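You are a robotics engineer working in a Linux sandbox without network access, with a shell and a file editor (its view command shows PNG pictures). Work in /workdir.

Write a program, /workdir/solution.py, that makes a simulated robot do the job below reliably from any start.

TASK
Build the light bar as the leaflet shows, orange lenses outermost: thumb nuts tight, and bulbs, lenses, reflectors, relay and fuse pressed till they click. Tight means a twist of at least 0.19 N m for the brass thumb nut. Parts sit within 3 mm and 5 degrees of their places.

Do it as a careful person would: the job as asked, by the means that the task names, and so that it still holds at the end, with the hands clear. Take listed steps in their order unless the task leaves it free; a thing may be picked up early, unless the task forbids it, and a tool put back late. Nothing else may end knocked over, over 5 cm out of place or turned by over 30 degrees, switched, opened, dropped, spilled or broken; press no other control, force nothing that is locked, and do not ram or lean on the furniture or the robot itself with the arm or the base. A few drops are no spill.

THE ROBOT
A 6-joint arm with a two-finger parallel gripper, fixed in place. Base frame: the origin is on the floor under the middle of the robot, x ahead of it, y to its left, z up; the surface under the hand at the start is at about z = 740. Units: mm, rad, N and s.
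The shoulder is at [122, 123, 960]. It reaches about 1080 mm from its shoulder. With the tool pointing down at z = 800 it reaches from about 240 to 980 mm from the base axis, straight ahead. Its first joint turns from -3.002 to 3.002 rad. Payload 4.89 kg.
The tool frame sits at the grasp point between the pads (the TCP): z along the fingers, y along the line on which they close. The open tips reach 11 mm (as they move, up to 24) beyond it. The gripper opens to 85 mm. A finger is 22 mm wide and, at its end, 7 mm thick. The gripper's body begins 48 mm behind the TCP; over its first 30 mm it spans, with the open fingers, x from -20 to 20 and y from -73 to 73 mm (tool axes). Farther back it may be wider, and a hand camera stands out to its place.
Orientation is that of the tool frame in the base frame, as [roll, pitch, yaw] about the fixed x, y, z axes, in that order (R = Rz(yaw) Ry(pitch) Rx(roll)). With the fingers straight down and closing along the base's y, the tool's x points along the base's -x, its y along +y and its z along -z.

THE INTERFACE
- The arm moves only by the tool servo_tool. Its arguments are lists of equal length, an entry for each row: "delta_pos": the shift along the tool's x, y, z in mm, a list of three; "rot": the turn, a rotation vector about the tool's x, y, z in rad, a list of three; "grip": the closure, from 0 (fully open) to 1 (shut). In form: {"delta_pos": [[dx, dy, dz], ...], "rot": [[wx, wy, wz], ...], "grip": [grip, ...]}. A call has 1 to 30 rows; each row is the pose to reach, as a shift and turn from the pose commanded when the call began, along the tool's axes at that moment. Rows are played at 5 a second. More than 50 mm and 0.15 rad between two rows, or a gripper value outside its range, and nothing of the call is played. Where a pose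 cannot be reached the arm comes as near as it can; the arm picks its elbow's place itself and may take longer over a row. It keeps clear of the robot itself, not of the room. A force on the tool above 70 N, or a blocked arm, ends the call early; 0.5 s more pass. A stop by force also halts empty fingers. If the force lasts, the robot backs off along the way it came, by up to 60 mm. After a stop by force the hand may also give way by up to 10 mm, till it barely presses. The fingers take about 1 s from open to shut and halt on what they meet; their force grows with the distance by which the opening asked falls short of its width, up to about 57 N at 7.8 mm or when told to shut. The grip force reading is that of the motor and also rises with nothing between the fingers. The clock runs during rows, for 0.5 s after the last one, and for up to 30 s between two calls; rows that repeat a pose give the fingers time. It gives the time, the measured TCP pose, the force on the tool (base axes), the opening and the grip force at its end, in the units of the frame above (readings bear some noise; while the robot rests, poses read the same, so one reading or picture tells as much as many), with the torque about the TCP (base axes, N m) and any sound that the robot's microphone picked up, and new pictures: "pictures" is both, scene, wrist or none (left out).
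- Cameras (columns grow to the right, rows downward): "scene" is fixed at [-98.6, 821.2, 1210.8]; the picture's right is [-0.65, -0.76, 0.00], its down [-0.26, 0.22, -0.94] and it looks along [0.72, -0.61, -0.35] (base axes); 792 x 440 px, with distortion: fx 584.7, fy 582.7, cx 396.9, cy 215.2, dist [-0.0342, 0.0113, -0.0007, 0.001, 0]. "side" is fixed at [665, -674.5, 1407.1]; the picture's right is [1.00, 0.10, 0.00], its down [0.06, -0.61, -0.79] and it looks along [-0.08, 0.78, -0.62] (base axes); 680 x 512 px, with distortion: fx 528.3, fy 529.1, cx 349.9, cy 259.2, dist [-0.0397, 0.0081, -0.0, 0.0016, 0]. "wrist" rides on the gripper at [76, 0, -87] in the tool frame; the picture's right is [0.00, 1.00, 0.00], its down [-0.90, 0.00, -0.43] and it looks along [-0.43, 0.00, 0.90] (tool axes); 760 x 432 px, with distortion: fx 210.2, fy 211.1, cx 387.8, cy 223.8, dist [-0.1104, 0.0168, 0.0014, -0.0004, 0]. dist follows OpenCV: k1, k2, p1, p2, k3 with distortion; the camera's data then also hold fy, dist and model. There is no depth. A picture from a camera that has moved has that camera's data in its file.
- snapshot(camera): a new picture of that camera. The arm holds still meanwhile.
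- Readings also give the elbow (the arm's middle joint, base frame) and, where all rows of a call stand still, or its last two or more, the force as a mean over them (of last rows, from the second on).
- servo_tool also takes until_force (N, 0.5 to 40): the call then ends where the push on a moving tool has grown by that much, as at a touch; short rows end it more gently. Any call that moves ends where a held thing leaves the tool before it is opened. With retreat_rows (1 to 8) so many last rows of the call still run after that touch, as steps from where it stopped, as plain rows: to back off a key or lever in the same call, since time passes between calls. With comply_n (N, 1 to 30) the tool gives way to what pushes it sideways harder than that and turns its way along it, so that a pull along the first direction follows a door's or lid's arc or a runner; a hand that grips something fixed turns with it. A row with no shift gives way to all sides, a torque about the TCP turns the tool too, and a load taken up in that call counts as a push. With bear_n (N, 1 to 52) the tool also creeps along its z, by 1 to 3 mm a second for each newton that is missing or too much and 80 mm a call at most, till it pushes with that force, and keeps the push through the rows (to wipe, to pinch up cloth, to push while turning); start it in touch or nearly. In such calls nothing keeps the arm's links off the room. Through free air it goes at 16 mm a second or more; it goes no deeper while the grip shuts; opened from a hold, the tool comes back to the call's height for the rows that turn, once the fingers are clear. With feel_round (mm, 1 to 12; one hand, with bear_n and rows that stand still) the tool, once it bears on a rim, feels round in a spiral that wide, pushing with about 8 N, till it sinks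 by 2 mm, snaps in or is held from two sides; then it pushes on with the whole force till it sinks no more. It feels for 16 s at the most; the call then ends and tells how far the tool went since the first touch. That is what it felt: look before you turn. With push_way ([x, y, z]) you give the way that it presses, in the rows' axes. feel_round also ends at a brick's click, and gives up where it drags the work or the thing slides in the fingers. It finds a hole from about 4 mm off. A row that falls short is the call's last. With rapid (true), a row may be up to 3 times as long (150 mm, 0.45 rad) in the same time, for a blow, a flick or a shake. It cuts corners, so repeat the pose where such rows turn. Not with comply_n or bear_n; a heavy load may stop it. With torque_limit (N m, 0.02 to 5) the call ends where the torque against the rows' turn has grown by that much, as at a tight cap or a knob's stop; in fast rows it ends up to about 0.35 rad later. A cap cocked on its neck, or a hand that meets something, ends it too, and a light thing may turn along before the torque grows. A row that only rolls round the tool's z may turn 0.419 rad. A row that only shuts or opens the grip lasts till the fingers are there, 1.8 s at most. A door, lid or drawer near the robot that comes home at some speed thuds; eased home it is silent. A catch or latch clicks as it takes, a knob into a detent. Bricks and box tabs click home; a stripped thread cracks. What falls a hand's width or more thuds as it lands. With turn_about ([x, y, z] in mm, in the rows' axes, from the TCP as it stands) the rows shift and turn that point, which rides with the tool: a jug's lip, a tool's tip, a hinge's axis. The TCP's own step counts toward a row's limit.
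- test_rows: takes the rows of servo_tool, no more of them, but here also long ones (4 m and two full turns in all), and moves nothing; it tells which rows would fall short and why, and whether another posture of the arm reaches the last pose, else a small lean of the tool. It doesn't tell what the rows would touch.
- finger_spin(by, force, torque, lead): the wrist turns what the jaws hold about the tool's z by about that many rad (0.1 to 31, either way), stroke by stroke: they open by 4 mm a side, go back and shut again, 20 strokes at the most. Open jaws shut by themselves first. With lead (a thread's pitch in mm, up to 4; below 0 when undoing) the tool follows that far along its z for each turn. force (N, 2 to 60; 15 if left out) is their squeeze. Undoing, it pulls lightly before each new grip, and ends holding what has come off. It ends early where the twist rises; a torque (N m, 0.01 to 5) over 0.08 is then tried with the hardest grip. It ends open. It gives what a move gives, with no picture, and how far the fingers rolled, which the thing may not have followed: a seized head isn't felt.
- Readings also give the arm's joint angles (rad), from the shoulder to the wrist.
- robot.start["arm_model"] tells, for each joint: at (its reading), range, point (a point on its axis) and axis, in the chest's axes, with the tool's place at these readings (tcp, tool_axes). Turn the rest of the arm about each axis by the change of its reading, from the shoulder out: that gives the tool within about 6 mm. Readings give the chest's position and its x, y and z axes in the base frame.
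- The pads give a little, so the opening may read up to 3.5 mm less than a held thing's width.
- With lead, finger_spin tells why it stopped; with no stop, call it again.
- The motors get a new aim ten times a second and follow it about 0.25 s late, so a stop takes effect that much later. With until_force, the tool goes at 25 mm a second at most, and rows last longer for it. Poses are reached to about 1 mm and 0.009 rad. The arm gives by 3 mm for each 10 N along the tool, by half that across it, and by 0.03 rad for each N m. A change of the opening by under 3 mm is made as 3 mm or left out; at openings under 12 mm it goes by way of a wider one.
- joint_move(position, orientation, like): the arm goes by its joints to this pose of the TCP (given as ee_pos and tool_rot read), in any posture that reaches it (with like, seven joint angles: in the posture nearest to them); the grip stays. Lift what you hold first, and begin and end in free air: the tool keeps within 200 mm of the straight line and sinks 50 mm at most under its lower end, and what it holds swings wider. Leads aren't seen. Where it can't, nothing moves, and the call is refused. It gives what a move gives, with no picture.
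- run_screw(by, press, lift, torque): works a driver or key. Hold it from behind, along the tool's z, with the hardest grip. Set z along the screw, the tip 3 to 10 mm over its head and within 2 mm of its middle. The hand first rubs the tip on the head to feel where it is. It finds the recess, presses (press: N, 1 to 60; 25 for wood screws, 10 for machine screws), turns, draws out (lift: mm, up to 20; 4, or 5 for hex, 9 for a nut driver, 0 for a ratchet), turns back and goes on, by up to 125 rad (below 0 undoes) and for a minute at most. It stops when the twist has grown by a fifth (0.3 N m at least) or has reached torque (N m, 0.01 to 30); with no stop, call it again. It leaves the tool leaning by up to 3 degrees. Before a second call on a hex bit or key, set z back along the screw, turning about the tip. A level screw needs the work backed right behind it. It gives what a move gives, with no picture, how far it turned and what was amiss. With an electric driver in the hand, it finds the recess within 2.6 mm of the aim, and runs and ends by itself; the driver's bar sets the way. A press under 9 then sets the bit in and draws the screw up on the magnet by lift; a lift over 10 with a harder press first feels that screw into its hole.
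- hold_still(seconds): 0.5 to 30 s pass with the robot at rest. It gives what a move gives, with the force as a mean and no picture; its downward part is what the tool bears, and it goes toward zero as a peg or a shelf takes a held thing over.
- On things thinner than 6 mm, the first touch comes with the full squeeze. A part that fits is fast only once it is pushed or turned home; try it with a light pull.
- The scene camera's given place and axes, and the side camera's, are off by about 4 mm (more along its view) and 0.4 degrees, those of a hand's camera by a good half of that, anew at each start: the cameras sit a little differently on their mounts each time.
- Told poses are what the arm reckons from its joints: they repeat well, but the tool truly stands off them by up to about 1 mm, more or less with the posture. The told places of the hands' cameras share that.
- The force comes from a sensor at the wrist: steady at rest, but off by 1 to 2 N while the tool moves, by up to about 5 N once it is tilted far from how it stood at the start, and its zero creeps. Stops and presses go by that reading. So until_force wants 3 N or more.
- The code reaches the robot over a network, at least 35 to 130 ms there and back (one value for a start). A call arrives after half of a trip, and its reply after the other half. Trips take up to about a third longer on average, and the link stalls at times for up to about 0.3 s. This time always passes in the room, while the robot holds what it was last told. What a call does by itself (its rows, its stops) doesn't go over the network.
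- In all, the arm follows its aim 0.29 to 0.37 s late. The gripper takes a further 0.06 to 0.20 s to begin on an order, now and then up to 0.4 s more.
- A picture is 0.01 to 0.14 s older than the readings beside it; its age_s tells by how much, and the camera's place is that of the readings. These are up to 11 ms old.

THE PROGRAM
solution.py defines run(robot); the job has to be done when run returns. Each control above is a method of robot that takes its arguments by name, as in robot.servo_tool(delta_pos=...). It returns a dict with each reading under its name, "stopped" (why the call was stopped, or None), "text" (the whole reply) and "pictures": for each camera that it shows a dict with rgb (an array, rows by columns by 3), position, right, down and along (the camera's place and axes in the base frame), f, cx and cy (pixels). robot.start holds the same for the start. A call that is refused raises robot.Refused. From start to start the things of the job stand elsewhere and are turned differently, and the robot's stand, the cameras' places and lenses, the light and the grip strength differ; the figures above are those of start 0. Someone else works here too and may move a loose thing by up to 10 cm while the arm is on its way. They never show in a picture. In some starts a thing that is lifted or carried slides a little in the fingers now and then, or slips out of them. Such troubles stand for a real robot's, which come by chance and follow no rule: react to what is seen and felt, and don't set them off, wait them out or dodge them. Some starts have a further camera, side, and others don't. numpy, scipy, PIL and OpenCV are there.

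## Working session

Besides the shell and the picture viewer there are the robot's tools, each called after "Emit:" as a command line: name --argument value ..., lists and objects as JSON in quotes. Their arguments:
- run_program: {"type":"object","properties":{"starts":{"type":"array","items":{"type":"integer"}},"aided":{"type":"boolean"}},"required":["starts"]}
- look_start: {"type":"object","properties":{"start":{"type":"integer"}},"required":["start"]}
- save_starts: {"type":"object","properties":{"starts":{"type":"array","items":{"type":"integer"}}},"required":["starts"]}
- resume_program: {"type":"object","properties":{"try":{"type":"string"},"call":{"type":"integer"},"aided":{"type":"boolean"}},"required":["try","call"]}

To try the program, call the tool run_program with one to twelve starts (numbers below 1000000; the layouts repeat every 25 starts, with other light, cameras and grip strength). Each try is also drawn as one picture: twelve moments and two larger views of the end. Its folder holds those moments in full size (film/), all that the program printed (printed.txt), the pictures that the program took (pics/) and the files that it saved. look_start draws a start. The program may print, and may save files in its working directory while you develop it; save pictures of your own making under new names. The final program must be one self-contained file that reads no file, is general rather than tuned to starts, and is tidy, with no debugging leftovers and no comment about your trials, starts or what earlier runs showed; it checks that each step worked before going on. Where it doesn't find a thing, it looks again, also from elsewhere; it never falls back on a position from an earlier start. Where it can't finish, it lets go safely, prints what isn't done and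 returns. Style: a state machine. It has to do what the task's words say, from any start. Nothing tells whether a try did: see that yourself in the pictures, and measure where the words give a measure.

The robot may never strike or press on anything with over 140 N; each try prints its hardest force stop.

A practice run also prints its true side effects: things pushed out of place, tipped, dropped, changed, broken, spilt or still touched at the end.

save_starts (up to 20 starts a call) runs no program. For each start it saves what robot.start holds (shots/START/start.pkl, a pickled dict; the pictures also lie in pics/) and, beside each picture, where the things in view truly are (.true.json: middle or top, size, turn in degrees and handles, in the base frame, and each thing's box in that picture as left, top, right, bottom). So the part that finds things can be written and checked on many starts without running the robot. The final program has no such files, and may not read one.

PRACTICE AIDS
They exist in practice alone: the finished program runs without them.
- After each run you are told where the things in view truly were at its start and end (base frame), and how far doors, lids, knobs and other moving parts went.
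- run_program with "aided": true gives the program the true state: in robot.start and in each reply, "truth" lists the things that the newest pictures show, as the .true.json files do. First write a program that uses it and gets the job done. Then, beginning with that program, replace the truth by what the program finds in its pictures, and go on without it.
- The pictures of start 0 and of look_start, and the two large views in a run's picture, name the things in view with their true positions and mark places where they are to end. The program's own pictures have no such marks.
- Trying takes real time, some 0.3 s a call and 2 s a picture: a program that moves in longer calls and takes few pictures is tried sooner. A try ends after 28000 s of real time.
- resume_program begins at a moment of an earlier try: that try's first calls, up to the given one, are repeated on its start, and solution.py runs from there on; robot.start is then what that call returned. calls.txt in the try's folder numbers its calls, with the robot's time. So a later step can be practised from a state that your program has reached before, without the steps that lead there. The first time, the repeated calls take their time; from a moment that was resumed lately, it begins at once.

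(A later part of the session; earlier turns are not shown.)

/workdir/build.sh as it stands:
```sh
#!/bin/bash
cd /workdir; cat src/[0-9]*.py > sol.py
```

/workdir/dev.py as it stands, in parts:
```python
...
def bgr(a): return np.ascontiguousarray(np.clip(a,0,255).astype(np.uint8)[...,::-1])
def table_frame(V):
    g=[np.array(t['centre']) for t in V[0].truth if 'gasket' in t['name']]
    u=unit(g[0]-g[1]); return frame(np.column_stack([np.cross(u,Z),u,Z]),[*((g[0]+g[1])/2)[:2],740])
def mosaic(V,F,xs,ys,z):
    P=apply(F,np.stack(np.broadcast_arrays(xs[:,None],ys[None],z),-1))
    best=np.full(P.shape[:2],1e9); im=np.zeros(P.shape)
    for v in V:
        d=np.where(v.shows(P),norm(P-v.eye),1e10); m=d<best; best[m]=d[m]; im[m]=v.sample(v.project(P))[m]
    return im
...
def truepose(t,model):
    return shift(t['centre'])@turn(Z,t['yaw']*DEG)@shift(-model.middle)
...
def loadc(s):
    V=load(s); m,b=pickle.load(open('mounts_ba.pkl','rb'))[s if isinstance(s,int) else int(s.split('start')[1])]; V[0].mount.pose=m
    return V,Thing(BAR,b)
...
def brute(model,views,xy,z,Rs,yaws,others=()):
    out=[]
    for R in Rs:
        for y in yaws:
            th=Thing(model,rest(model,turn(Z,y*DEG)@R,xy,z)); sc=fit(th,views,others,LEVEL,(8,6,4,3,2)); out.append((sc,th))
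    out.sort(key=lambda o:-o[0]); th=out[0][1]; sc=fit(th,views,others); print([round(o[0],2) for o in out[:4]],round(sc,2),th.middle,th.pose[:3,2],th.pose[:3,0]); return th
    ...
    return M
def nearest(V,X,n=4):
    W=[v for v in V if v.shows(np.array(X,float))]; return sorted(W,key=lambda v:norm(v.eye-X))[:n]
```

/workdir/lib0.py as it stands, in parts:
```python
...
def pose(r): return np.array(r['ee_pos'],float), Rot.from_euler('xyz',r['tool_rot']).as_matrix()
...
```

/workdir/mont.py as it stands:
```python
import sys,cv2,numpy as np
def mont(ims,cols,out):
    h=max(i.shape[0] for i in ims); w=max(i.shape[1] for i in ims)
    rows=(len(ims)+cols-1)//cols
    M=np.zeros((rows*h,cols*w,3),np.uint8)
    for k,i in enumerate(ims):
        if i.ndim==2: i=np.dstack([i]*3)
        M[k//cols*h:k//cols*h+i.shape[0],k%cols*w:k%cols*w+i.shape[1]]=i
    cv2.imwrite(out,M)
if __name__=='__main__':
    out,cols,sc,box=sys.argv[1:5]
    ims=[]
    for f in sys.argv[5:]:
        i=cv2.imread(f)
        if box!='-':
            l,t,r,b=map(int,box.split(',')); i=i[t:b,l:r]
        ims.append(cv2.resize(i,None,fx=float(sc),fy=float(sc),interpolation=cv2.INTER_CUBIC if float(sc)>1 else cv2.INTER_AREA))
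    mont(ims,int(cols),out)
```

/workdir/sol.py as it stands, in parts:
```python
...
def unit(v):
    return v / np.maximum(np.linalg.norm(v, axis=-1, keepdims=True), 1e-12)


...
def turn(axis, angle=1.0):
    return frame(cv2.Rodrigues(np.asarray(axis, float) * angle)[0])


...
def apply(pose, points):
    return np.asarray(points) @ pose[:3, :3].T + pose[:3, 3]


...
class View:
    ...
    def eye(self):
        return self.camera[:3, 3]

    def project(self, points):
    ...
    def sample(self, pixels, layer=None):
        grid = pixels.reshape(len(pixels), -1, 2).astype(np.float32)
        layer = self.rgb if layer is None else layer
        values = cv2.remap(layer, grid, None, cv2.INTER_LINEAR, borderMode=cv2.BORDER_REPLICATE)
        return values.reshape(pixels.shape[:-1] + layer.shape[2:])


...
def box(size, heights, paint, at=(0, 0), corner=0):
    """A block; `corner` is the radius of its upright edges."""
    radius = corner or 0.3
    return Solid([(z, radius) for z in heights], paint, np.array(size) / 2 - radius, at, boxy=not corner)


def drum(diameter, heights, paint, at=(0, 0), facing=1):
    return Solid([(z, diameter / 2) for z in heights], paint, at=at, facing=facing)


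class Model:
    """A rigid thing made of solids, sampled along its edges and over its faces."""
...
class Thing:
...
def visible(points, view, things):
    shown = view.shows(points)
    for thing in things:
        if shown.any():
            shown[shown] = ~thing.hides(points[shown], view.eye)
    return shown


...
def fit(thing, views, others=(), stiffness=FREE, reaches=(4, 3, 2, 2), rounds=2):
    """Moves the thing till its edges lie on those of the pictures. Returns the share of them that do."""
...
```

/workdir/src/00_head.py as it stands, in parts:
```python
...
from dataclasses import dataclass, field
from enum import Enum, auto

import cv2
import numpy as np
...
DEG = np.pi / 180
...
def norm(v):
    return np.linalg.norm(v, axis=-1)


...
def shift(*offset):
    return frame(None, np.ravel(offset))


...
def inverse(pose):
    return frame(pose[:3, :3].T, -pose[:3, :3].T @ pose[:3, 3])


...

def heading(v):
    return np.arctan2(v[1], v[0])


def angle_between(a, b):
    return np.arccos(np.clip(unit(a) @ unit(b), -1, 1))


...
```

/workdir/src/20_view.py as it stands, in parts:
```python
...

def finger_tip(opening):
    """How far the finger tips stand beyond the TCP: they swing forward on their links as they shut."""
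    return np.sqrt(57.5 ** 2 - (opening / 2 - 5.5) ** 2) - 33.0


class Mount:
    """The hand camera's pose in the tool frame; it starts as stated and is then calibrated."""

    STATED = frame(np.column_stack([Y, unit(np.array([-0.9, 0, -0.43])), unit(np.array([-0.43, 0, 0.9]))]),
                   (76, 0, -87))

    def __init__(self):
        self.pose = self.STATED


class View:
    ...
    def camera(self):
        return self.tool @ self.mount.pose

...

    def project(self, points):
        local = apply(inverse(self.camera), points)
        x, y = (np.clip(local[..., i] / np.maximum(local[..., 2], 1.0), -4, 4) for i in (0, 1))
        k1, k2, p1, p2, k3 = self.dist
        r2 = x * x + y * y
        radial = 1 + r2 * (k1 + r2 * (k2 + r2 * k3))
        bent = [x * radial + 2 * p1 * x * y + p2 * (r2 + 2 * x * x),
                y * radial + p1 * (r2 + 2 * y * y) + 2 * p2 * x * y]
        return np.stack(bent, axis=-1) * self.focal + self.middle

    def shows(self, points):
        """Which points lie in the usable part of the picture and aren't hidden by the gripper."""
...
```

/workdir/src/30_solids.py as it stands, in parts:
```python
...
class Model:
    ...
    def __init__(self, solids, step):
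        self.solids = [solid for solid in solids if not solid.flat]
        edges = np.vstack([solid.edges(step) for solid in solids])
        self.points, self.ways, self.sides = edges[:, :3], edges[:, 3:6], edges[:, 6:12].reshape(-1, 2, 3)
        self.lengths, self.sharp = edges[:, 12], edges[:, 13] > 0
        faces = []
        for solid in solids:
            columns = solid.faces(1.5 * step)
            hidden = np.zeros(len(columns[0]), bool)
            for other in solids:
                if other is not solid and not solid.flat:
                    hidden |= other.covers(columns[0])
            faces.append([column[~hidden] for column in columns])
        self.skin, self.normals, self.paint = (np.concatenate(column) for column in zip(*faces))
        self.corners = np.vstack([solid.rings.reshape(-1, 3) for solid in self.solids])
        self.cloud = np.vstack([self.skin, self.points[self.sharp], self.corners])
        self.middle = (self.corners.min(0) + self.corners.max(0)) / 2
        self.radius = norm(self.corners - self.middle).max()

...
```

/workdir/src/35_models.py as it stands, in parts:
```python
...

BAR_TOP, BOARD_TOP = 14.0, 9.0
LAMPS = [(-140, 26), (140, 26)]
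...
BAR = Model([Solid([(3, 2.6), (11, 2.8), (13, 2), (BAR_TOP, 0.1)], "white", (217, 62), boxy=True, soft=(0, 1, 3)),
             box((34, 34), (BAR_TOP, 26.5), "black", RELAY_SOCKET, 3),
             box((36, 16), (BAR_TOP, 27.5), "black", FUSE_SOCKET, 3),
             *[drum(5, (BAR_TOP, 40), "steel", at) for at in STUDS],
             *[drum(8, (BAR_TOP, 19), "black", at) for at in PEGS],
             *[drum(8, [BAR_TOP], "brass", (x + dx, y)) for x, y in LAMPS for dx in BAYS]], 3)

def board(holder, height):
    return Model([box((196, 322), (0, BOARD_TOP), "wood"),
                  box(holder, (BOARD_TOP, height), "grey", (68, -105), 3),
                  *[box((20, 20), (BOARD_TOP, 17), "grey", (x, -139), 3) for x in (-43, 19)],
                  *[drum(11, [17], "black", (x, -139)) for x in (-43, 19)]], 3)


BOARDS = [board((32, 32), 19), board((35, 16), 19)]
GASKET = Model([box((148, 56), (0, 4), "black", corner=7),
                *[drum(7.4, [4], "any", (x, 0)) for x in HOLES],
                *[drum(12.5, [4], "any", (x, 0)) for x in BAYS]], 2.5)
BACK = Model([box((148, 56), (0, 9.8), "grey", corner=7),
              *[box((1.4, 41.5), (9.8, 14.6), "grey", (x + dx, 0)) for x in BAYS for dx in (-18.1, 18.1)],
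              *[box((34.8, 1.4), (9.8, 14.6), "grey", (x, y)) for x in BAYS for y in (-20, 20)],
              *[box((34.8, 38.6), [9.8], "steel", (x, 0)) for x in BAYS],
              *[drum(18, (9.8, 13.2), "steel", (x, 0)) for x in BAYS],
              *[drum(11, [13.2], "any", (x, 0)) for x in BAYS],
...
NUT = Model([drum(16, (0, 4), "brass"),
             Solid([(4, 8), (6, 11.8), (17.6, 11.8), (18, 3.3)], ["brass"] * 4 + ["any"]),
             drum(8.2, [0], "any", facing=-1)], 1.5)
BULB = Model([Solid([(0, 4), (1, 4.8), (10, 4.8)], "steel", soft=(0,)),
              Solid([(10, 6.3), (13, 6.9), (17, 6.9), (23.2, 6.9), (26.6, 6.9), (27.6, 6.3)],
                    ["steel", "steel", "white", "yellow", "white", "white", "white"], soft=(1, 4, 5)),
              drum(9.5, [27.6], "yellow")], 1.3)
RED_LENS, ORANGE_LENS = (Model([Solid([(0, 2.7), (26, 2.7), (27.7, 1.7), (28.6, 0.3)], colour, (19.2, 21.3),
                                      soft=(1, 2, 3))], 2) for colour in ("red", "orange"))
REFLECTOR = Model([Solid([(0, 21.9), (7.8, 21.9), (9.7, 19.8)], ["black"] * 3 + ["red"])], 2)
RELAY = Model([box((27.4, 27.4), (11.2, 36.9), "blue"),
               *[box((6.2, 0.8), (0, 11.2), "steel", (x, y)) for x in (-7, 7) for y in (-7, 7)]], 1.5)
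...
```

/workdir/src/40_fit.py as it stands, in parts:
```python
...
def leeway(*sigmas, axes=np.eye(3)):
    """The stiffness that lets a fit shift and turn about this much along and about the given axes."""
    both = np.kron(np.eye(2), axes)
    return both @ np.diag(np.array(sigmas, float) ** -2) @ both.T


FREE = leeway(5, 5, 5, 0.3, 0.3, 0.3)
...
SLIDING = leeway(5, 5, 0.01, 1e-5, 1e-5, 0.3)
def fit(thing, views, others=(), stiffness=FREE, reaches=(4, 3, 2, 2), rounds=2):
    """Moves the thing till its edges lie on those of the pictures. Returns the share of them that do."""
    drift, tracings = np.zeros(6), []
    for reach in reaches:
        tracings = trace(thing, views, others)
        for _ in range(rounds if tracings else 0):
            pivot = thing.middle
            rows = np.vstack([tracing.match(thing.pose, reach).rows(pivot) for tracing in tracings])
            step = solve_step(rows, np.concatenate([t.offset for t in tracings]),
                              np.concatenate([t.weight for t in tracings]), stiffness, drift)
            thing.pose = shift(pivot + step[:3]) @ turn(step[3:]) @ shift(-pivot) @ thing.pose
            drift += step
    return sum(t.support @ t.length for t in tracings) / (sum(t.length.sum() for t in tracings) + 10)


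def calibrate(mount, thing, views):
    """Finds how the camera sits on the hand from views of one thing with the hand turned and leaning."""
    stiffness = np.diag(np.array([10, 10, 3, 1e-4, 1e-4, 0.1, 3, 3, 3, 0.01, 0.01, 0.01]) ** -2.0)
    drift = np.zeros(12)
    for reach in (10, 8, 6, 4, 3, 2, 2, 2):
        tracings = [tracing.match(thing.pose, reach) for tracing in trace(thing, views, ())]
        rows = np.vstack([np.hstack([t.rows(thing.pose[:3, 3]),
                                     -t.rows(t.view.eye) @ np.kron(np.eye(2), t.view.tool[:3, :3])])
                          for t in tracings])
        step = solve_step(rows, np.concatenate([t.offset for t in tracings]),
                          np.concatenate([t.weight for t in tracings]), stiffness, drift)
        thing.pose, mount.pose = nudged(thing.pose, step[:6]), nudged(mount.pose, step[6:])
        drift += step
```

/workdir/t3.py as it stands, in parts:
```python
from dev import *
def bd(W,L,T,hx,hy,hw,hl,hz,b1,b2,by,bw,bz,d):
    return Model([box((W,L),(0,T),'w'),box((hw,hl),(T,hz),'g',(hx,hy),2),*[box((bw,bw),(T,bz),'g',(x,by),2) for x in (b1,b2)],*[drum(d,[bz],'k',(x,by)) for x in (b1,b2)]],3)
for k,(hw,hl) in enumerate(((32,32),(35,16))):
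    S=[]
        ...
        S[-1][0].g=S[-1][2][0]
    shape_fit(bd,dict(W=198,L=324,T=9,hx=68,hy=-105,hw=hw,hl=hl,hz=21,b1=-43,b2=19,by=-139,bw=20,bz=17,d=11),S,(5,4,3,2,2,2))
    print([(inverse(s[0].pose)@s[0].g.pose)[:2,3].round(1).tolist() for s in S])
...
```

View /workdir/v/a.png

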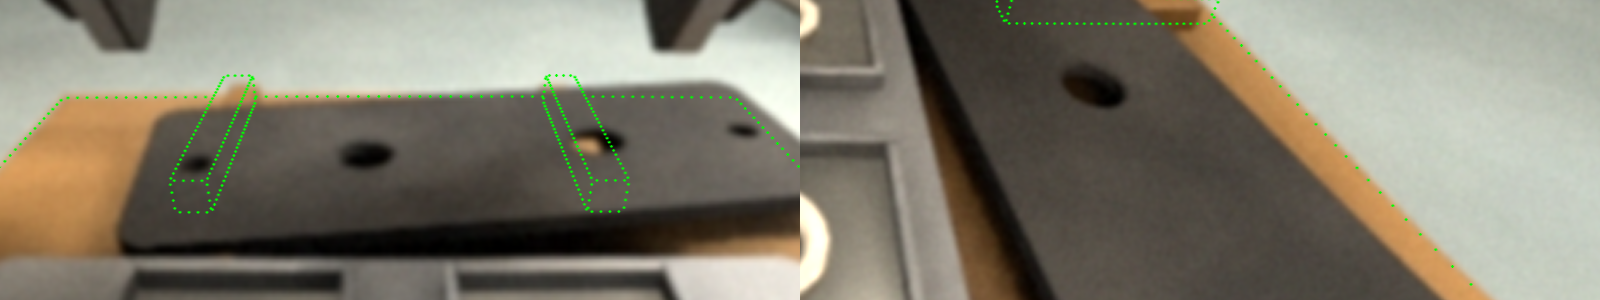

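```bash
cd /workdir && sed -i 's/def bd(W,L,T,/def bd(W,T,/; s/    return Model(\[box((W,L),(0,T)/    return Model([box((W,LL),(0,T)/; s/dict(W=198,L=324,T=9/dict(W=199,T=9/; s/^for k,(hw,hl) in enumerate(((32,32),(35,16))):/for LL,(k,(hw,hl)) in itertools.product((324,326),enumerate(((32,32),(35,16)))):/; s/S,(5,4,3,2,2,2))/S,(3,2,2))/' t3.py && python t3.py
```

```text
0.528 0.588 0.597 W=199.42(0.03) T=8.44(0.02) hx=68.05(0.02) hy=-106.62(0.02) hw=31.74(0.02) hl=31.71(0.02) hz=20.55(0.02) b1=-42.95(0.02) b2=19.00(0.02) by=-140.58(0.02) bw=19.55(0.02) bz=16.65(0.02) d=11.76(0.03)
[[-0.5, 133.3], [-0.2, 133.4], [-1.7, 133.4], [-0.7, 134.0], [-0.6, 134.2], [0.0, 133.5], [-0.4, 133.3]]
0.53 0.605 0.61 W=199.64(0.03) T=8.42(0.02) hx=68.07(0.03) hy=-106.45(0.03) hw=33.68(0.05) hl=15.65(0.03) hz=21.64(0.04) b1=-42.93(0.03) b2=19.18(0.03) by=-140.37(0.02) bw=19.55(0.02) bz=16.50(0.03) d=11.86(0.04)
[[-0.0, 134.0], [-0.2, 133.5], [-0.4, 135.1], [-0.2, 134.1], [0.1, 134.3], [-0.1, 133.1], [-0.1, 134.2]]
0.528 0.551 0.553 W=199.41(0.03) T=8.46(0.02) hx=68.04(0.02) hy=-106.36(0.03) hw=31.74(0.02) hl=31.71(0.02) hz=20.55(0.02) b1=-42.98(0.02) b2=18.98(0.02) by=-140.32(0.03) bw=19.56(0.02) bz=16.63(0.02) d=11.75(0.03)
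[[-0.4, 133.8], [-0.0, 134.0], [-1.8, 133.8], [-0.7, 134.4], [-0.8, 134.6], [-0.1, 133.9], [-0.3, 133.9]]
0.533 0.569 0.575 W=199.73(0.03) T=8.37(0.02) hx=68.09(0.03) hy=-104.51(0.04) hw=33.67(0.05) hl=15.64(0.03) hz=21.63(0.04) b1=-42.93(0.03) b2=19.19(0.03) by=-138.46(0.03) bw=19.54(0.02) bz=16.49(0.03) d=11.87(0.04)
[[-0.0, 135.5], [-0.2, 135.1], [-0.4, 136.8], [-0.1, 135.7], [0.2, 135.9], [-0.1, 134.7], [-0.3, 135.6]]
```

```bash
cd /workdir && python - <<'E'
s=open('src/35_models.py').read()
a=s.index('def board'); b=s.index('GASKET = Model')
s=s[:a]+'''def board(holder, height):
    return Model([box((199.6, 323.6), (0, BOARD_TOP), "wood"),
                  box(holder, (BOARD_TOP, height), "grey", (68, -106.5), 2),
                  *[box((8, 50), (BOARD_TOP, 16.5), "any", (x, 134)) for x in (-45, 45)],
                  *[box((19.6, 19.6), (BOARD_TOP, 16.6), "grey", (x, -140.5), 2) for x in (-43, 19)],
                  *[drum(11.8, [16.6], "black", (x, -140.5)) for x in (-43, 19)]], 3)


BOARDS = [board((31.8, 31.8), 20.6), board((33.7, 15.7), 21.6)]
'''+s[b:]
s=s.replace("14.0, 9.0","14.0, 8.5")
open('src/35_models.py','w').write(s)
E
./build.sh; cat > t3.py <<'E'
from dev import *
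import io,contextlib
C={}
I=np.eye(4); SX=turn(X,np.pi/2); SY=turn(Y,np.pi/2)
def cols(th,V,O=()):
    out=[]
    for v in V:
        P=apply(th.pose,th.model.skin); N=th.model.normals@th.pose[:3,:3].T
        m=(N*unit(v.eye-P)).sum(1)>.45; m[m]=visible(P[m]+.3*N[m],v,[th,*O])
        if m.any(): out+=list(zip(th.model.paint[m],v.sample(v.project(P[m]))))
    return out
for s in range(25):
    V,bar=loadc(s); S=[v for v in V if v.tag=='survey']
    w=np.median([c/c.mean() for p,c in cols(bar,nearest(S,bar.middle,2))[::7] if p=='white' and c.max()<250],0)
    print(s,w,end='; ')
    F=table_frame(V); L=[]
    for y in (-200,0,200):
        P=apply(F,[[-290+i,y+j,0] for i in range(0,20,4) for j in range(0,20,4)])
        for v in nearest(S,P[0],2): L+=[('table',c) for c in v.sample(v.project(P))]
    for t in V[0].truth:
        n=t['name']; W=nearest(S,t['centre'],4); c=t['centre']
        M={'black gasket':GASKET,'grey lamp back':BACK,'orange lens':ORANGE_LENS,'red lens':RED_LENS,'round reflector':REFLECTOR,'brass thumb nut':NUT,'led bulb':BULB,'blue relay':RELAY}.get(n)
        if M is None: continue
        if M is BULB:
            if s%3: continue
            with contextlib.redirect_stdout(io.StringIO()): th=brute(M,W,c[:2],c[2]-7,[SX],range(0,360,45))
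        elif M is RELAY:
            L+=[('blue',v.sample(v.project(np.array([c])+[0,0,8]))[0]) for v in W]; continue
        else: th=Thing(M,truepose(t,M)); fit(th,W)
        l=cols(th,W); L+=l[::max(1,len(l)//60)]
        if M is GASKET:
            for y in (-42,-125):
                P=apply(th.pose,[[x,y,-8] for x in range(-80,80,16)])
                for v in nearest(S,P[5],2): L+=[('wood',c) for c in v.sample(v.project(P))]
    for p,c in L: C.setdefault(p,[]).append(c/w)
C={k:np.array(v) for k,v in C.items()}; pickle.dump(C,open('cols.pkl','wb'))
ims=[]
for k,c in C.items():
    if k=='any': continue
    h=cv2.cvtColor((c/255).astype(np.float32)[None],cv2.COLOR_RGB2HSV)[0]; im=np.full((300,420,3),40,np.uint8)
    hh=(h[:,0]+30)%360; u=np.where(hh<100,hh*3,300+(hh-100)*120/260)
    for g in range(0,101,10): cv2.line(im,(g*3,0),(g*3,300),(70,70,70)); cv2.putText(im,str(g-30),(g*3,295),0,.35,(255,255,255))
    for g in range(10): cv2.line(im,(0,g*30),(420,g*30),(70,70,70))
    for x,s,col in zip(u,h[:,1],c): cv2.circle(im,(int(x),int(300-300*s)),1,[int(min(255,q)) for q in col[::-1]],-1)
    cv2.putText(im,f'{k} V={np.percentile(h[:,2],[5,50,95]).round(2)}',(100,15),0,.5,(255,255,255)); ims.append(im)
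mont(ims,4,'v/a.png')
E
time python t3.py
```

```text
0 [1.06 1.01 0.93]; 1 [1.06 1.   0.94]; 2 [1.06 1.   0.94]; 3 [1.07 1.01 0.93]; 4 [1.01 1.02 0.98]; 5 [1.02 1.01 0.96]; 6 [1.06 1.01 0.94]; 7 [1.01 1.02 0.97]; 8 [1.02 0.99 0.99]; 9 [1.03 1.   0.97]; 10 [1.08 1.01 0.92]; 11 [1.08 1.   0.92]; 12 [1.   1.01 0.99]; 13 [1.02 1.02 0.96]; 14 [1.04 1.   0.96]; 15 [1.04 1.01 0.95]; 16 [1.05 1.01 0.93]; 17 [1.03 1.   0.97]; 18 [1.06 1.01 0.93]; 19 [1.04 1.01 0.96]; 20 [1.04 1.   0.96]; 21 [1.04 1.   0.96]; 22 [0.97 1.02 1.01]; 23 [1.08 1.   0.92]; 24 [1.06 1.01 0.93]; 
real	0m32.750s
user	0m32.507s
sys	0m0.363s
```

View /workdir/v/a.png

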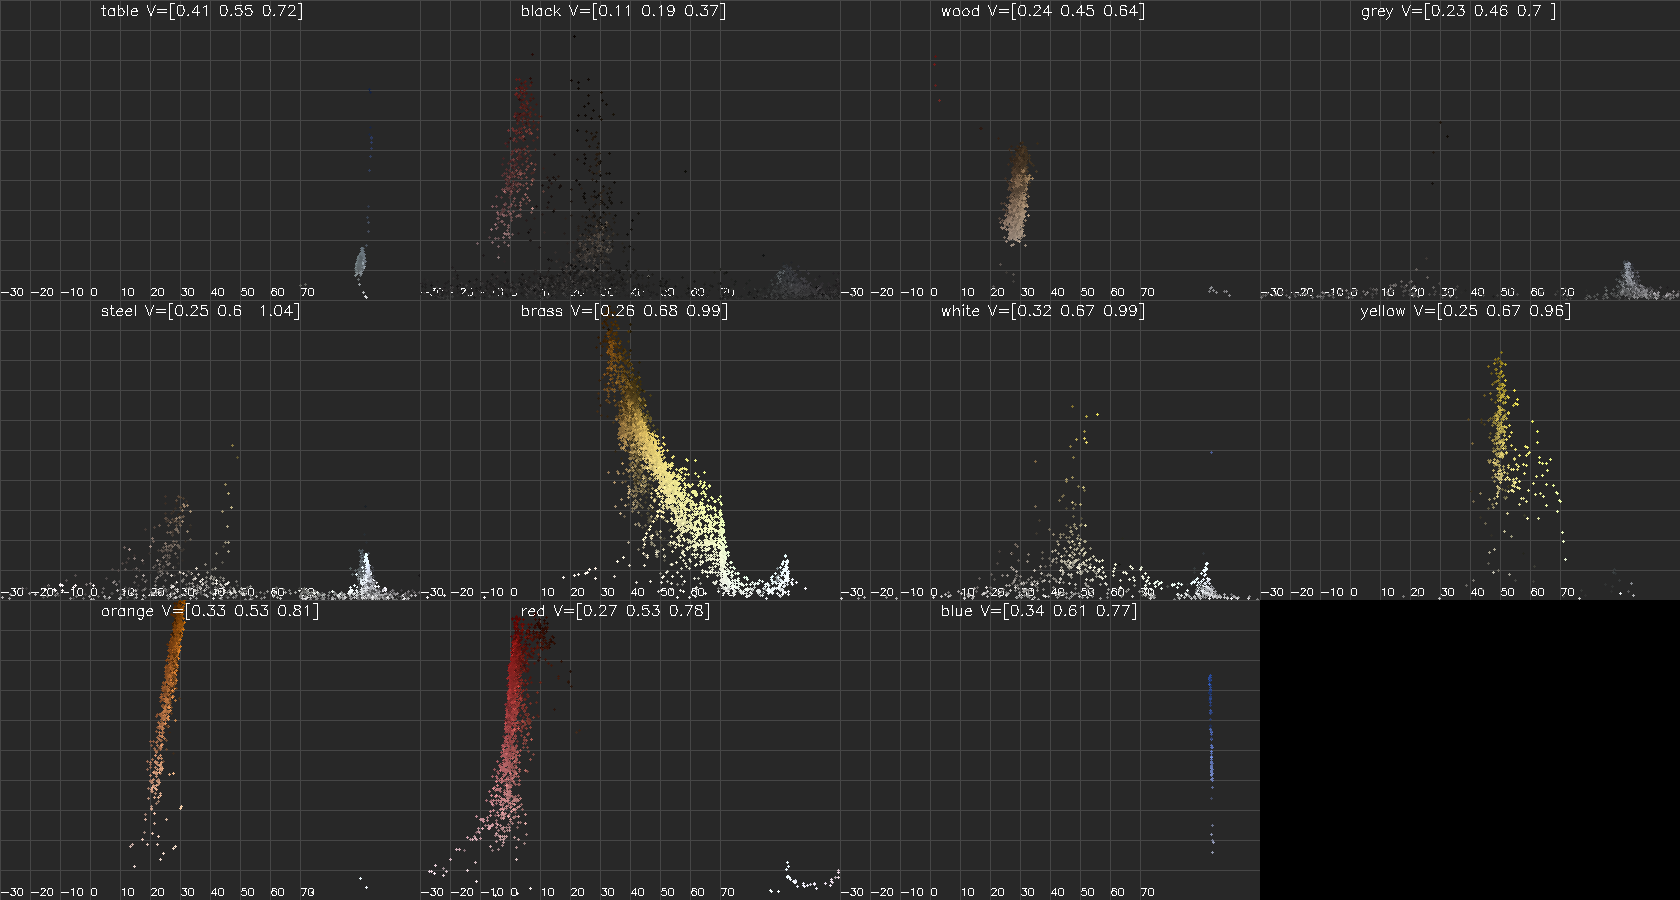

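```bash
cd /workdir && cat > t3.py <<'E'
from dev import *
ims=[]
for s in (3,12):
    V,bar=loadc(s); ims+=[bgr(v.rgb)[::-1,::-1][130:] for v in V[:3]]
for s in (3,12,5):
    V,bar=loadc(s); ims.append(bgr(mosaic(V[:3],np.eye(4),np.arange(1250,300,-3.15),np.arange(1300,-1090,-3.15),742)))
mont([cv2.resize(i,None,fx=.85,fy=.85) for i in ims],3,'v/a.png')
i=cv2.imread('runs/004_start0/film/'+sorted(__import__('os').listdir('runs/004_start0/film'))[6]); print(i.shape)
E
python t3.py; ls runs/004_start0/film | head -30
```

```text
(400, 640, 3)
00_0s.png
01_22s.png
02_43s.png
03_59s.png
04_75s.png
05_93s.png
06_120s.png
07_143s.png
08_172s.png
09_205s.png
10_240s.png
11_276s.png
```

View /workdir/v/a.png

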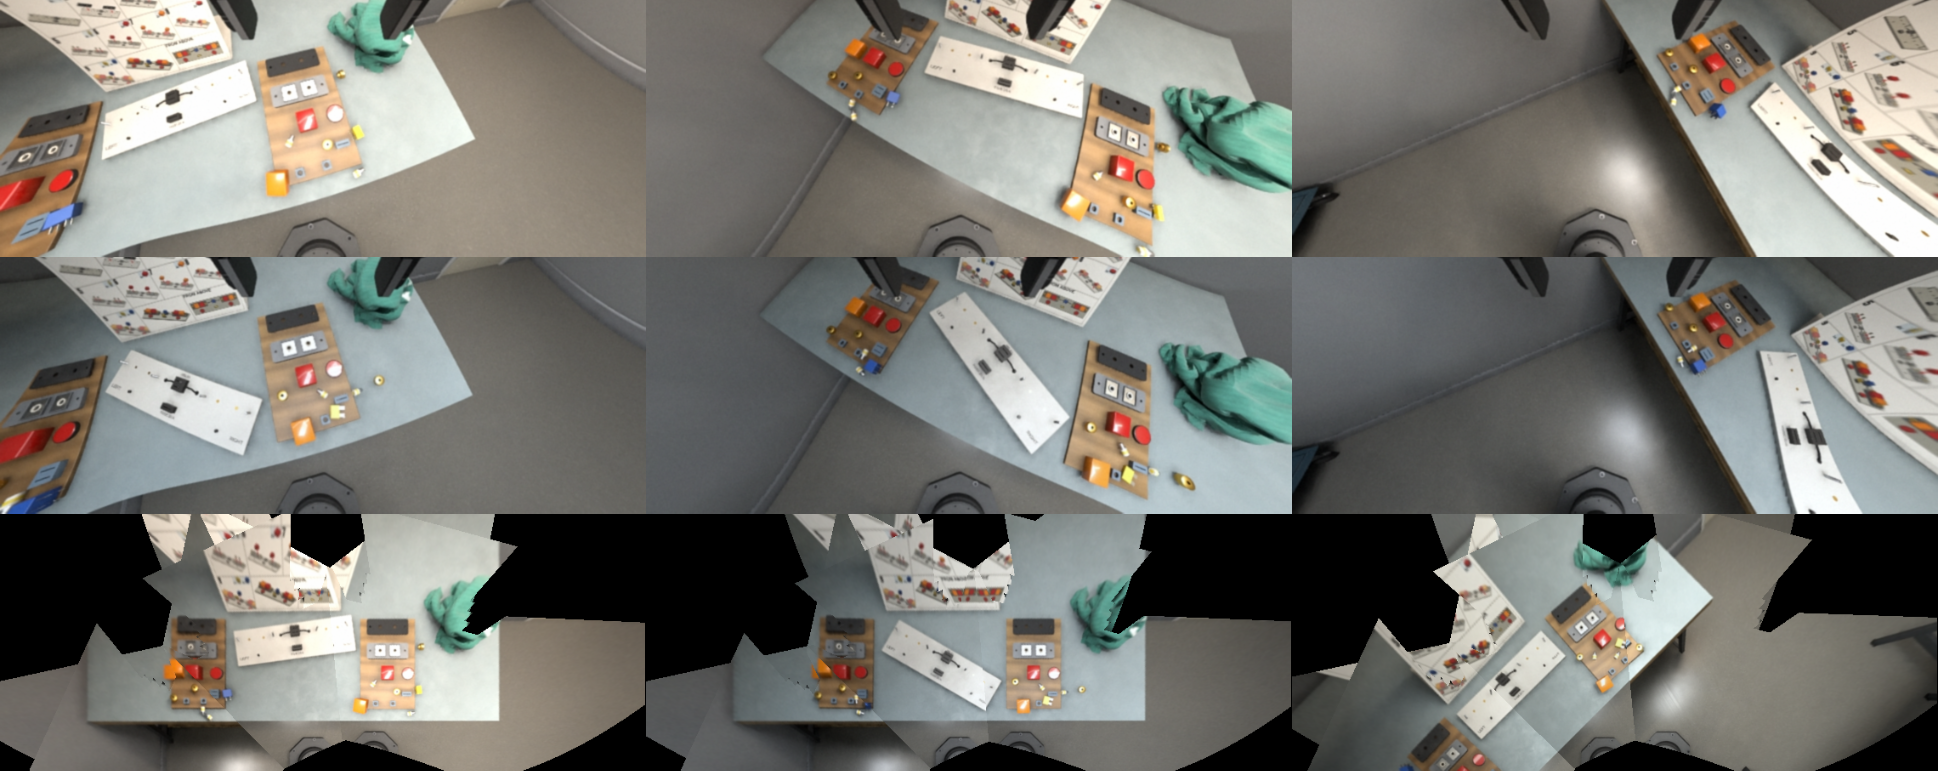

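```bash
cd /workdir && python - <<'E'
s=open('src/00_head.py').read()
s=s.replace("from enum import Enum, auto\n","from enum import Enum, auto\nfrom functools import cached_property\n")
s=s.replace('''def heading(v):''','''def about(point, pose):
    """The same motion, but turning about the given point."""
    return shift(point) @ pose @ shift(-point)


def swing(start, end):
    """The shortest turn that takes one direction to another."""
    axis = np.cross(start, end)
    if norm(axis) < 1e-6:
        axis = np.cross(start, X if abs(start[0]) < 0.9 else Y)
    return turn(unit(axis), angle_between(start, end))


def heading(v):''')
open('src/00_head.py','w').write(s)
s=open('src/20_view.py').read()
s=s.replace('''def finger_tip''','''PAINTS = {  # ranges of hue, saturation and value
    "red": (-12, 14, 0.3, 1, 0.14, 2), "orange": (17, 32, 0.57, 1, 0.22, 2), "blue": (205, 245, 0.36, 1, 0.12, 2),
    "brass": (34, 72, 0.2, 1, 0.18, 2), "yellow": (44, 72, 0.27, 1, 0.18, 2), "green": (130, 175, 0.22, 1, 0.1, 2),
    "wood": (22, 35, 0.16, 0.6, 0.15, 2), "table": (170, 210, 0.06, 0.22, 0.25, 2), "white": (-30, 330, 0, 0.22, 0.45, 2),
    "grey": (-30, 330, 0, 0.3, 0.24, 2), "steel": (-30, 330, 0, 0.25, 0.15, 2), "black": (-30, 330, 0, 0.4, 0, 0.33)}
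BITS = {name: 1 << k for k, name in enumerate([*PAINTS, "any"])}


def finger_tip''',1)
s=s.replace('''in the tool frame; it starts as stated and is then calibrated."""''','''in the tool frame and the colour that it gives to white, till they are calibrated."""''')
s=s.replace("        self.pose = self.STATED\n","        self.pose, self.white = self.STATED, np.array([1.04, 1.0, 0.96])\n")
s=s.replace('''    def project(self, points):''','''    @cached_property
    def paints(self):
        """The BITS of the paints that each pixel may show; glare may show any."""
        hue, saturation, value = cv2.split(cv2.cvtColor(self.rgb / np.float32(255 * self.mount.white), cv2.COLOR_RGB2HSV))
        hsv = cv2.merge([(hue + 30) % 360 - 30, saturation, value])
        bits = (self.rgb.min(-1) > 205) * np.uint16(BITS["any"])
        for name, ranges in PAINTS.items():
            bits |= (cv2.inRange(hsv, ranges[::2], ranges[1::2]) > 0) * np.uint16(BITS[name])
        return bits

    def ray(self, pixel):
        seen = ((np.array(pixel) - self.middle) / self.focal).reshape(1, 1, 2)
        straight = cv2.undistortPointsIter(seen, np.eye(3), self.dist, None, None, (cv2.TERM_CRITERIA_COUNT, 20, 0))
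        return self.camera[:3, :3] @ unit(np.append(straight, 1))

    def project(self, points):''')
s=s.rstrip()+'''

    def lookup(self, points, layer):
        pixels = np.clip(self.project(points) + 0.5, 0, np.array(layer.shape[1::-1]) - 1).astype(int)
        return layer[pixels[..., 1], pixels[..., 0]]


def nearest(views, point, count=4):
    """The views that show a point from the shortest distance."""
    return sorted((view for view in views if view.shows(point)), key=lambda view: norm(view.eye - point))[:count]


'''
open('src/20_view.py','w').write(s)
s=open('src/30_solids.py').read()
s=s.replace("self.skin, self.normals, self.paint = (np.concatenate(column) for column in zip(*faces))","self.skin, self.normals, paints = (np.concatenate(column) for column in zip(*faces))\n        self.paints, self.patch = np.array([BITS[name] for name in paints]), (1.5 * step) ** 2")
open('src/30_solids.py','w').write(s)
s=open('src/35_models.py').read()
s=s.replace("GASKET = Model",'LEAFLET = Model([box((420, 297), (-1, 0), "white", (0, 148.5))], 6)\nLEAFLET_STANCE = turn(X, 65 * DEG)\nGASKET = Model',1)
s=s.replace('["black"] * 3 + ["red"]','["black", "black", "any", "red"]')
open('src/35_models.py','w').write(s)
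s=open('src/40_fit.py').read()
s=s.replace("shift(pivot + step[:3]) @ turn(step[3:]) @ shift(-pivot) @ thing.pose","shift(step[:3]) @ about(pivot, turn(step[3:])) @ thing.pose")
s=s.replace('''def calibrate(''','''def skin_seen(thing, view, others=()):
    """The places of the thing's skin that the view shows, and their paints."""
    points, normals = apply(thing.pose, thing.model.skin), thing.model.normals @ thing.pose[:3, :3].T
    shown = ((normals * unit(view.eye - points)).sum(1) > 0.35) & (thing.model.paints != BITS["any"])
    shown[shown] = visible(points[shown] + 0.3 * normals[shown], view, [thing, *others])
    return points[shown], thing.model.paints[shown]


def paint_share(thing, views, others=()):
    """The share of the thing's skin that has the right colour in the pictures."""
    right, total = 0, 3
    for view in views:
        points, paints = skin_seen(thing, view, others)
        right += np.count_nonzero(view.lookup(points, view.paints) & (paints | BITS["any"]))
        total += len(points)
    return right / total


def likeness(thing, views, others=(), stiffness=FREE, reaches=(4, 3, 2, 2)):
    """Fits the thing and tells, from 0 to 1, how well its edges and colours agree with the pictures."""
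    return fit(thing, views, others, stiffness, reaches) * paint_share(thing, views, others)


def calibrate(''')
s=s.rstrip()+'''
    colours = np.vstack([view.lookup(skin_seen(thing, view)[0], view.rgb) for view in views])
    colours = colours[(colours.max(1) < 250) & (colours.min(1) > 100)]
    if len(colours) > 100:
        mount.white = np.median(colours / colours.mean(1, keepdims=True), axis=0)


'''
open('src/40_fit.py','w').write(s)
s=open('dev.py').read()
s=s[:s.index('def nearest')]
open('dev.py','w').write(s)
E
cat > src/45_sweep.py <<'E'
# ---------------------------------------------------------------- finding large flat things

def plan_view(views, points, paint):
    """What the views show at a level grid of points: the edges, as the cosine and sine of twice their
    normal's angle, and whether the paint is there. Nearer views count more."""
    total, weights = np.zeros(points.shape), np.full(points.shape[:2], 1e-3)
    for view in views:
        shown = ndimage.binary_erosion(view.shows(points), iterations=2, border_value=1)
        picture = np.log(view.sample(view.project(points)) + 20)
        dx, dy = (cv2.Sobel(picture, -1, *order) for order in ((0, 1), (1, 0)))
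        xx, xy, yy = (dx * dx).sum(-1), (dx * dy).sum(-1), (dy * dy).sum(-1)
        layers = [(xx - yy) / (xx + yy + 0.2), 2 * xy / (xx + yy + 0.2), view.lookup(points, view.paints) & paint > 0]
        weight = shown * (300 / norm(points - view.eye)) ** 6
        total += np.stack(layers, axis=-1) * weight[..., None]
        weights += weight
    return cv2.GaussianBlur(np.float32(total / weights[..., None]), (0, 0), 0.7)


def stencil(model, stance, level, cell, paint):
    """What plan_view would show of the model's edges at that level and of its paint, about the origin."""
    half = int(norm(apply(stance, model.corners)[:, :2]).max() / cell) + 2
    points, ways = apply(stance, model.points), model.ways @ stance[:3, :3].T
    shown = (np.abs(points[:, 2] - level) < 2) & (np.abs(ways[:, 2]) < 0.01)
    angles, shares = 2 * heading(ways[shown].T), model.lengths[shown] / model.lengths[shown].sum()
    skin = apply(stance, model.skin[(model.paints == paint) & (model.normals @ stance[2, :3] > 0.3)])
    layers = np.zeros((2 * half + 1, 2 * half + 1, 3), np.float32)
    for k, (places, values) in enumerate([(points[shown], -np.cos(angles) * shares),
                                          (points[shown], -np.sin(angles) * shares), (skin, 0.3 / len(skin))]):
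        np.add.at(layers[..., k], tuple(np.round(places[:, :2] / cell).astype(int).T + half), values)
    return layers


def sweep(model, stance, level, views, zone, cell, count):
    """The likeliest poses of a model anywhere within a zone's points and turned any way about the upright.
    `stance` lifts it to its height, and `level` is the height of the edges to go by."""
    paint = np.bincount(model.paints).argmax()
    low, high = zone[:, :2].min(0) - model.radius, zone[:, :2].max(0) + model.radius
    grid = np.mgrid[low[0]:high[0]:cell, low[1]:high[1]:cell].transpose(1, 2, 0)
    plan = plan_view(views, np.insert(grid, 2, level, axis=-1), paint)
    best, yaws = np.zeros(grid.shape[:2]), np.zeros(grid.shape[:2])
    for yaw in np.arange(0, 2 * np.pi, 2.5 * cell / model.radius):
        shape = stencil(model, turn(Z, yaw) @ stance, level, cell, paint)
        score = np.pad(cv2.matchTemplate(plan, shape, cv2.TM_CCORR), len(shape) // 2)
        yaws[score > best] = yaw
        best = np.maximum(best, score)
    peaks = np.argwhere((best == ndimage.maximum_filter(best, 9)) & (best > 0.25))
    peaks = sorted(map(tuple, peaks), key=lambda peak: -best[peak])[:count]
    return [shift(*grid[peak], 0) @ turn(Z, yaws[peak]) @ stance for peak in peaks]


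E
./build.sh; cat > t3.py <<'E'
from dev import *
zone=np.array([[380,-500],[1150,1000]])
for s in range(25):
    V,bar=loadc(s); V[0].mount.pose=Mount.STATED; O=V[:3]; F=table_frame(V); t0=time.time(); out=[]
    for M,st,lv,n in ((BAR,shift(0,0,740),753,3),(BOARDS[0],shift(0,0,740),748.5,4),(LEAFLET,shift(0,0,741)@LEAFLET_STANCE,741,8)):
        R=[]
        for p in sweep(M,st,lv,O,zone,5,n):
            for fl in ((0,np.pi) if M is not LEAFLET else (0,)):
                th=Thing(M,p@turn(Z,fl)); R.append((likeness(th,O,(),SLIDING,(6,4,3)),th))
        R.sort(key=lambda r:-r[0]); th=R[0][1]; L=inverse(F)@th.pose
        out.append(f"{np.array([r[0] for r in R[:5 if M is BOARDS[0] else 3]])} {L[:2,3].round(0)} {heading(L[:3,0])/DEG:.0f}")
        if M is BAR: out.append(f'err {norm(th.pose[:2,3]-bar.pose[:2,3]):.1f} {th.pose[:3,0]@bar.pose[:3,0]:.0f}')
        if M is LEAFLET: sc=fit(th,O,(),leeway(5,5,1,.1,.1,.1),(10,8,6,4,3)); out.append(f'{sc:.2f} {np.arccos(th.pose[2,2])/DEG:.1f}')
    print(s,*out,f'{time.time()-t0:.1f}s')
E
python t3.py
```

```text
0 [0.47 0.37 0.2 ] [-129.   17.] -93 err 2.9 1 [0.21 0.18 0.16 0.15 0.14] [-133.  355.] -91 [0.16 0.13 0.12] [-191.   13.] 87 0.35 67.6 4.8s
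1 [0.5  0.4  0.28] [-96. -12.] -90 err 1.2 1 [0.29 0.23 0.2  0.19 0.17] [-132. -359.] -90 [0.24 0.18 0.17] [-24. -24.] -90 0.45 53.8 4.5s
2 [0.61 0.49 0.37] [-110.   14.] -88 err 3.2 1 [0.34 0.27 0.22 0.19 0.19] [-133.  353.] -90 [0.25 0.17 0.16] [ 57. -15.] 106 0.32 64.9 4.5s
3 [0.55 0.43 0.23] [-48. -10.] -82 err 1.3 1 [0.28 0.26 0.22 0.21 0.19] [-134. -352.] -90 [0.16 0.16 0.15] [-341.   -3.] -90 0.26 64.3 4.6s
4 [0.57 0.41 0.3 ] [-113.  -13.] -86 err 2.4 1 [0.12 0.1  0.09 0.09 0.05] [-125.  352.] -85 [0.34 0.29 0.26] [-39.  -2.] -86 0.54 59.4 4.5s
5 [0.6  0.46 0.24] [-51.   0.] -90 err 0.4 1 [0.13 0.12 0.07 0.07 0.07] [-25. -58.] 2 [0.31 0.23 0.22] [21.  7.] -90 0.52 44.5 4.7s
6 [0.73 0.57 0.24] [-128.    6.] -92 err 0.7 1 [0.35 0.28 0.25 0.2  0.2 ] [-135.  353.] -91 [0.32 0.31 0.3 ] [85. 70.] 83 0.52 65.8 4.5s
7 [0.46 0.39 0.29] [-88.   7.] -89 err 1.5 1 [0.14 0.11 0.09 0.08 0.08] [-132.  350.] -90 [0.17 0.16 0.14] [ 90. -20.] 95 0.25 65.1 4.5s
8 [0.57 0.44 0.22] [-105.   10.] -90 err 2.0 1 [0.21 0.18 0.16 0.15 0.12] [-131. -349.] -89 [0.25 0.2  0.2 ] [-35.   6.] -90 0.35 59.2 4.3s
9 [0.59 0.42 0.26] [-132.   -4.] -96 err 1.5 1 [0.25 0.22 0.21 0.2  0.2 ] [-130. -350.] -90 [0.32 0.24 0.22] [78.  7.] 83 0.47 64.5 4.2s
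10 [0.54 0.4  0.23] [-98.  -4.] -90 err 2.1 1 [0.25 0.2  0.19 0.19 0.14] [-132. -353.] -91 [0.23 0.23 0.23] [-337.   15.] -91 0.29 65.3 4.3s
11 [0.63 0.44 0.24] [-73.   3.] -96 err 3.1 1 [0.3  0.28 0.23 0.2  0.19] [-136.  346.] -90 [0.29 0.27 0.24] [89. -2.] 86 0.44 65.4 4.4s
12 [0.45 0.37 0.22] [-138.   -7.] -120 err 1.1 1 [0.2  0.16 0.14 0.13 0.13] [-133.  345.] -91 [0.28 0.19 0.18] [70. -7.] 90 0.34 64.8 4.5s
13 [0.64 0.48 0.24] [-104.    6.] -101 err 4.4 1 [0.19 0.16 0.14 0.13 0.07] [-121.  351.] -90 [0.2  0.17 0.14] [-336.   33.] -90 0.24 64.4 4.4s
14 [0.41 0.3  0.18] [-90.   8.] -87 err 1.7 1 [0.27 0.24 0.21 0.18 0.18] [-134. -348.] -90 [0.24 0.23 0.14] [-148.   17.] -88 0.33 62.9 4.4s
15 [0.45 0.39 0.2 ] [-126.   -3.] -91 err 3.4 1 [0.23 0.2  0.19 0.19 0.17] [-134. -353.] -93 [0.17 0.13 0.13] [-348.   33.] -90 0.31 62.8 4.3s
16 [0.43 0.32 0.26] [-109.   -9.] -91 err 2.8 1 [0.35 0.28 0.19 0.16 0.14] [-129.  349.] -90 [0.33 0.23 0.22] [77. -4.] 87 0.43 65.8 4.3s
17 [0.49 0.41 0.21] [-106.  -14.] -93 err 3.2 1 [0.28 0.22 0.19 0.19 0.17] [-132. -354.] -90 [0.22 0.21 0.19] [-337.   23.] -90 0.28 63.9 4.3s
18 [0.54 0.43 0.34] [-103.    2.] -95 err 1.0 1 [0.26 0.24 0.2  0.18 0.16] [-132.  352.] -92 [0.2  0.15 0.13] [-344.   13.] -90 0.23 64.0 4.2s
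19 [0.38 0.32 0.23] [-123.   -1.] -90 err 6.2 1 [0.23 0.19 0.19 0.18 0.17] [-130. -342.] -90 [0.22 0.2  0.19] [-57.  -0.] -90 0.33 68.0 4.1s
20 [0.53 0.42 0.27] [-128.    6.] -91 err 6.0 1 [0.29 0.22 0.2  0.2  0.14] [-138. -351.] -89 [0.29 0.22 0.19] [-59.  13.] -90 0.35 69.9 4.3s
21 [0.5  0.41 0.17] [-91.   4.] -93 err 2.9 1 [0.35 0.25 0.24 0.22 0.19] [-131.  350.] -89 [0.17 0.15 0.15] [-154.    6.] 87 0.33 66.8 4.0s
22 [0.68 0.53 0.43] [-127.   14.] 91 err 1.2 1 [0.05 0.04 0.04 0.03 0.03] [-132. -348.] -90 [0.31 0.19 0.12] [80. 39.] 92 0.40 64.9 4.0s
23 [0.5  0.41 0.32] [-118.   -7.] -92 err 5.3 1 [0.25 0.22 0.2  0.18 0.17] [-132.  354.] -90 [0.34 0.3  0.17] [-50. -14.] -92 0.42 60.9 4.0s
24 [0.59 0.45 0.21] [-93.   2.] -96 err 2.1 1 [0.31 0.26 0.23 0.22 0.22] [-133. -350.] -90 [0.21 0.2  0.2 ] [-339.   34.] -90 0.26 65.0 4.0s
```

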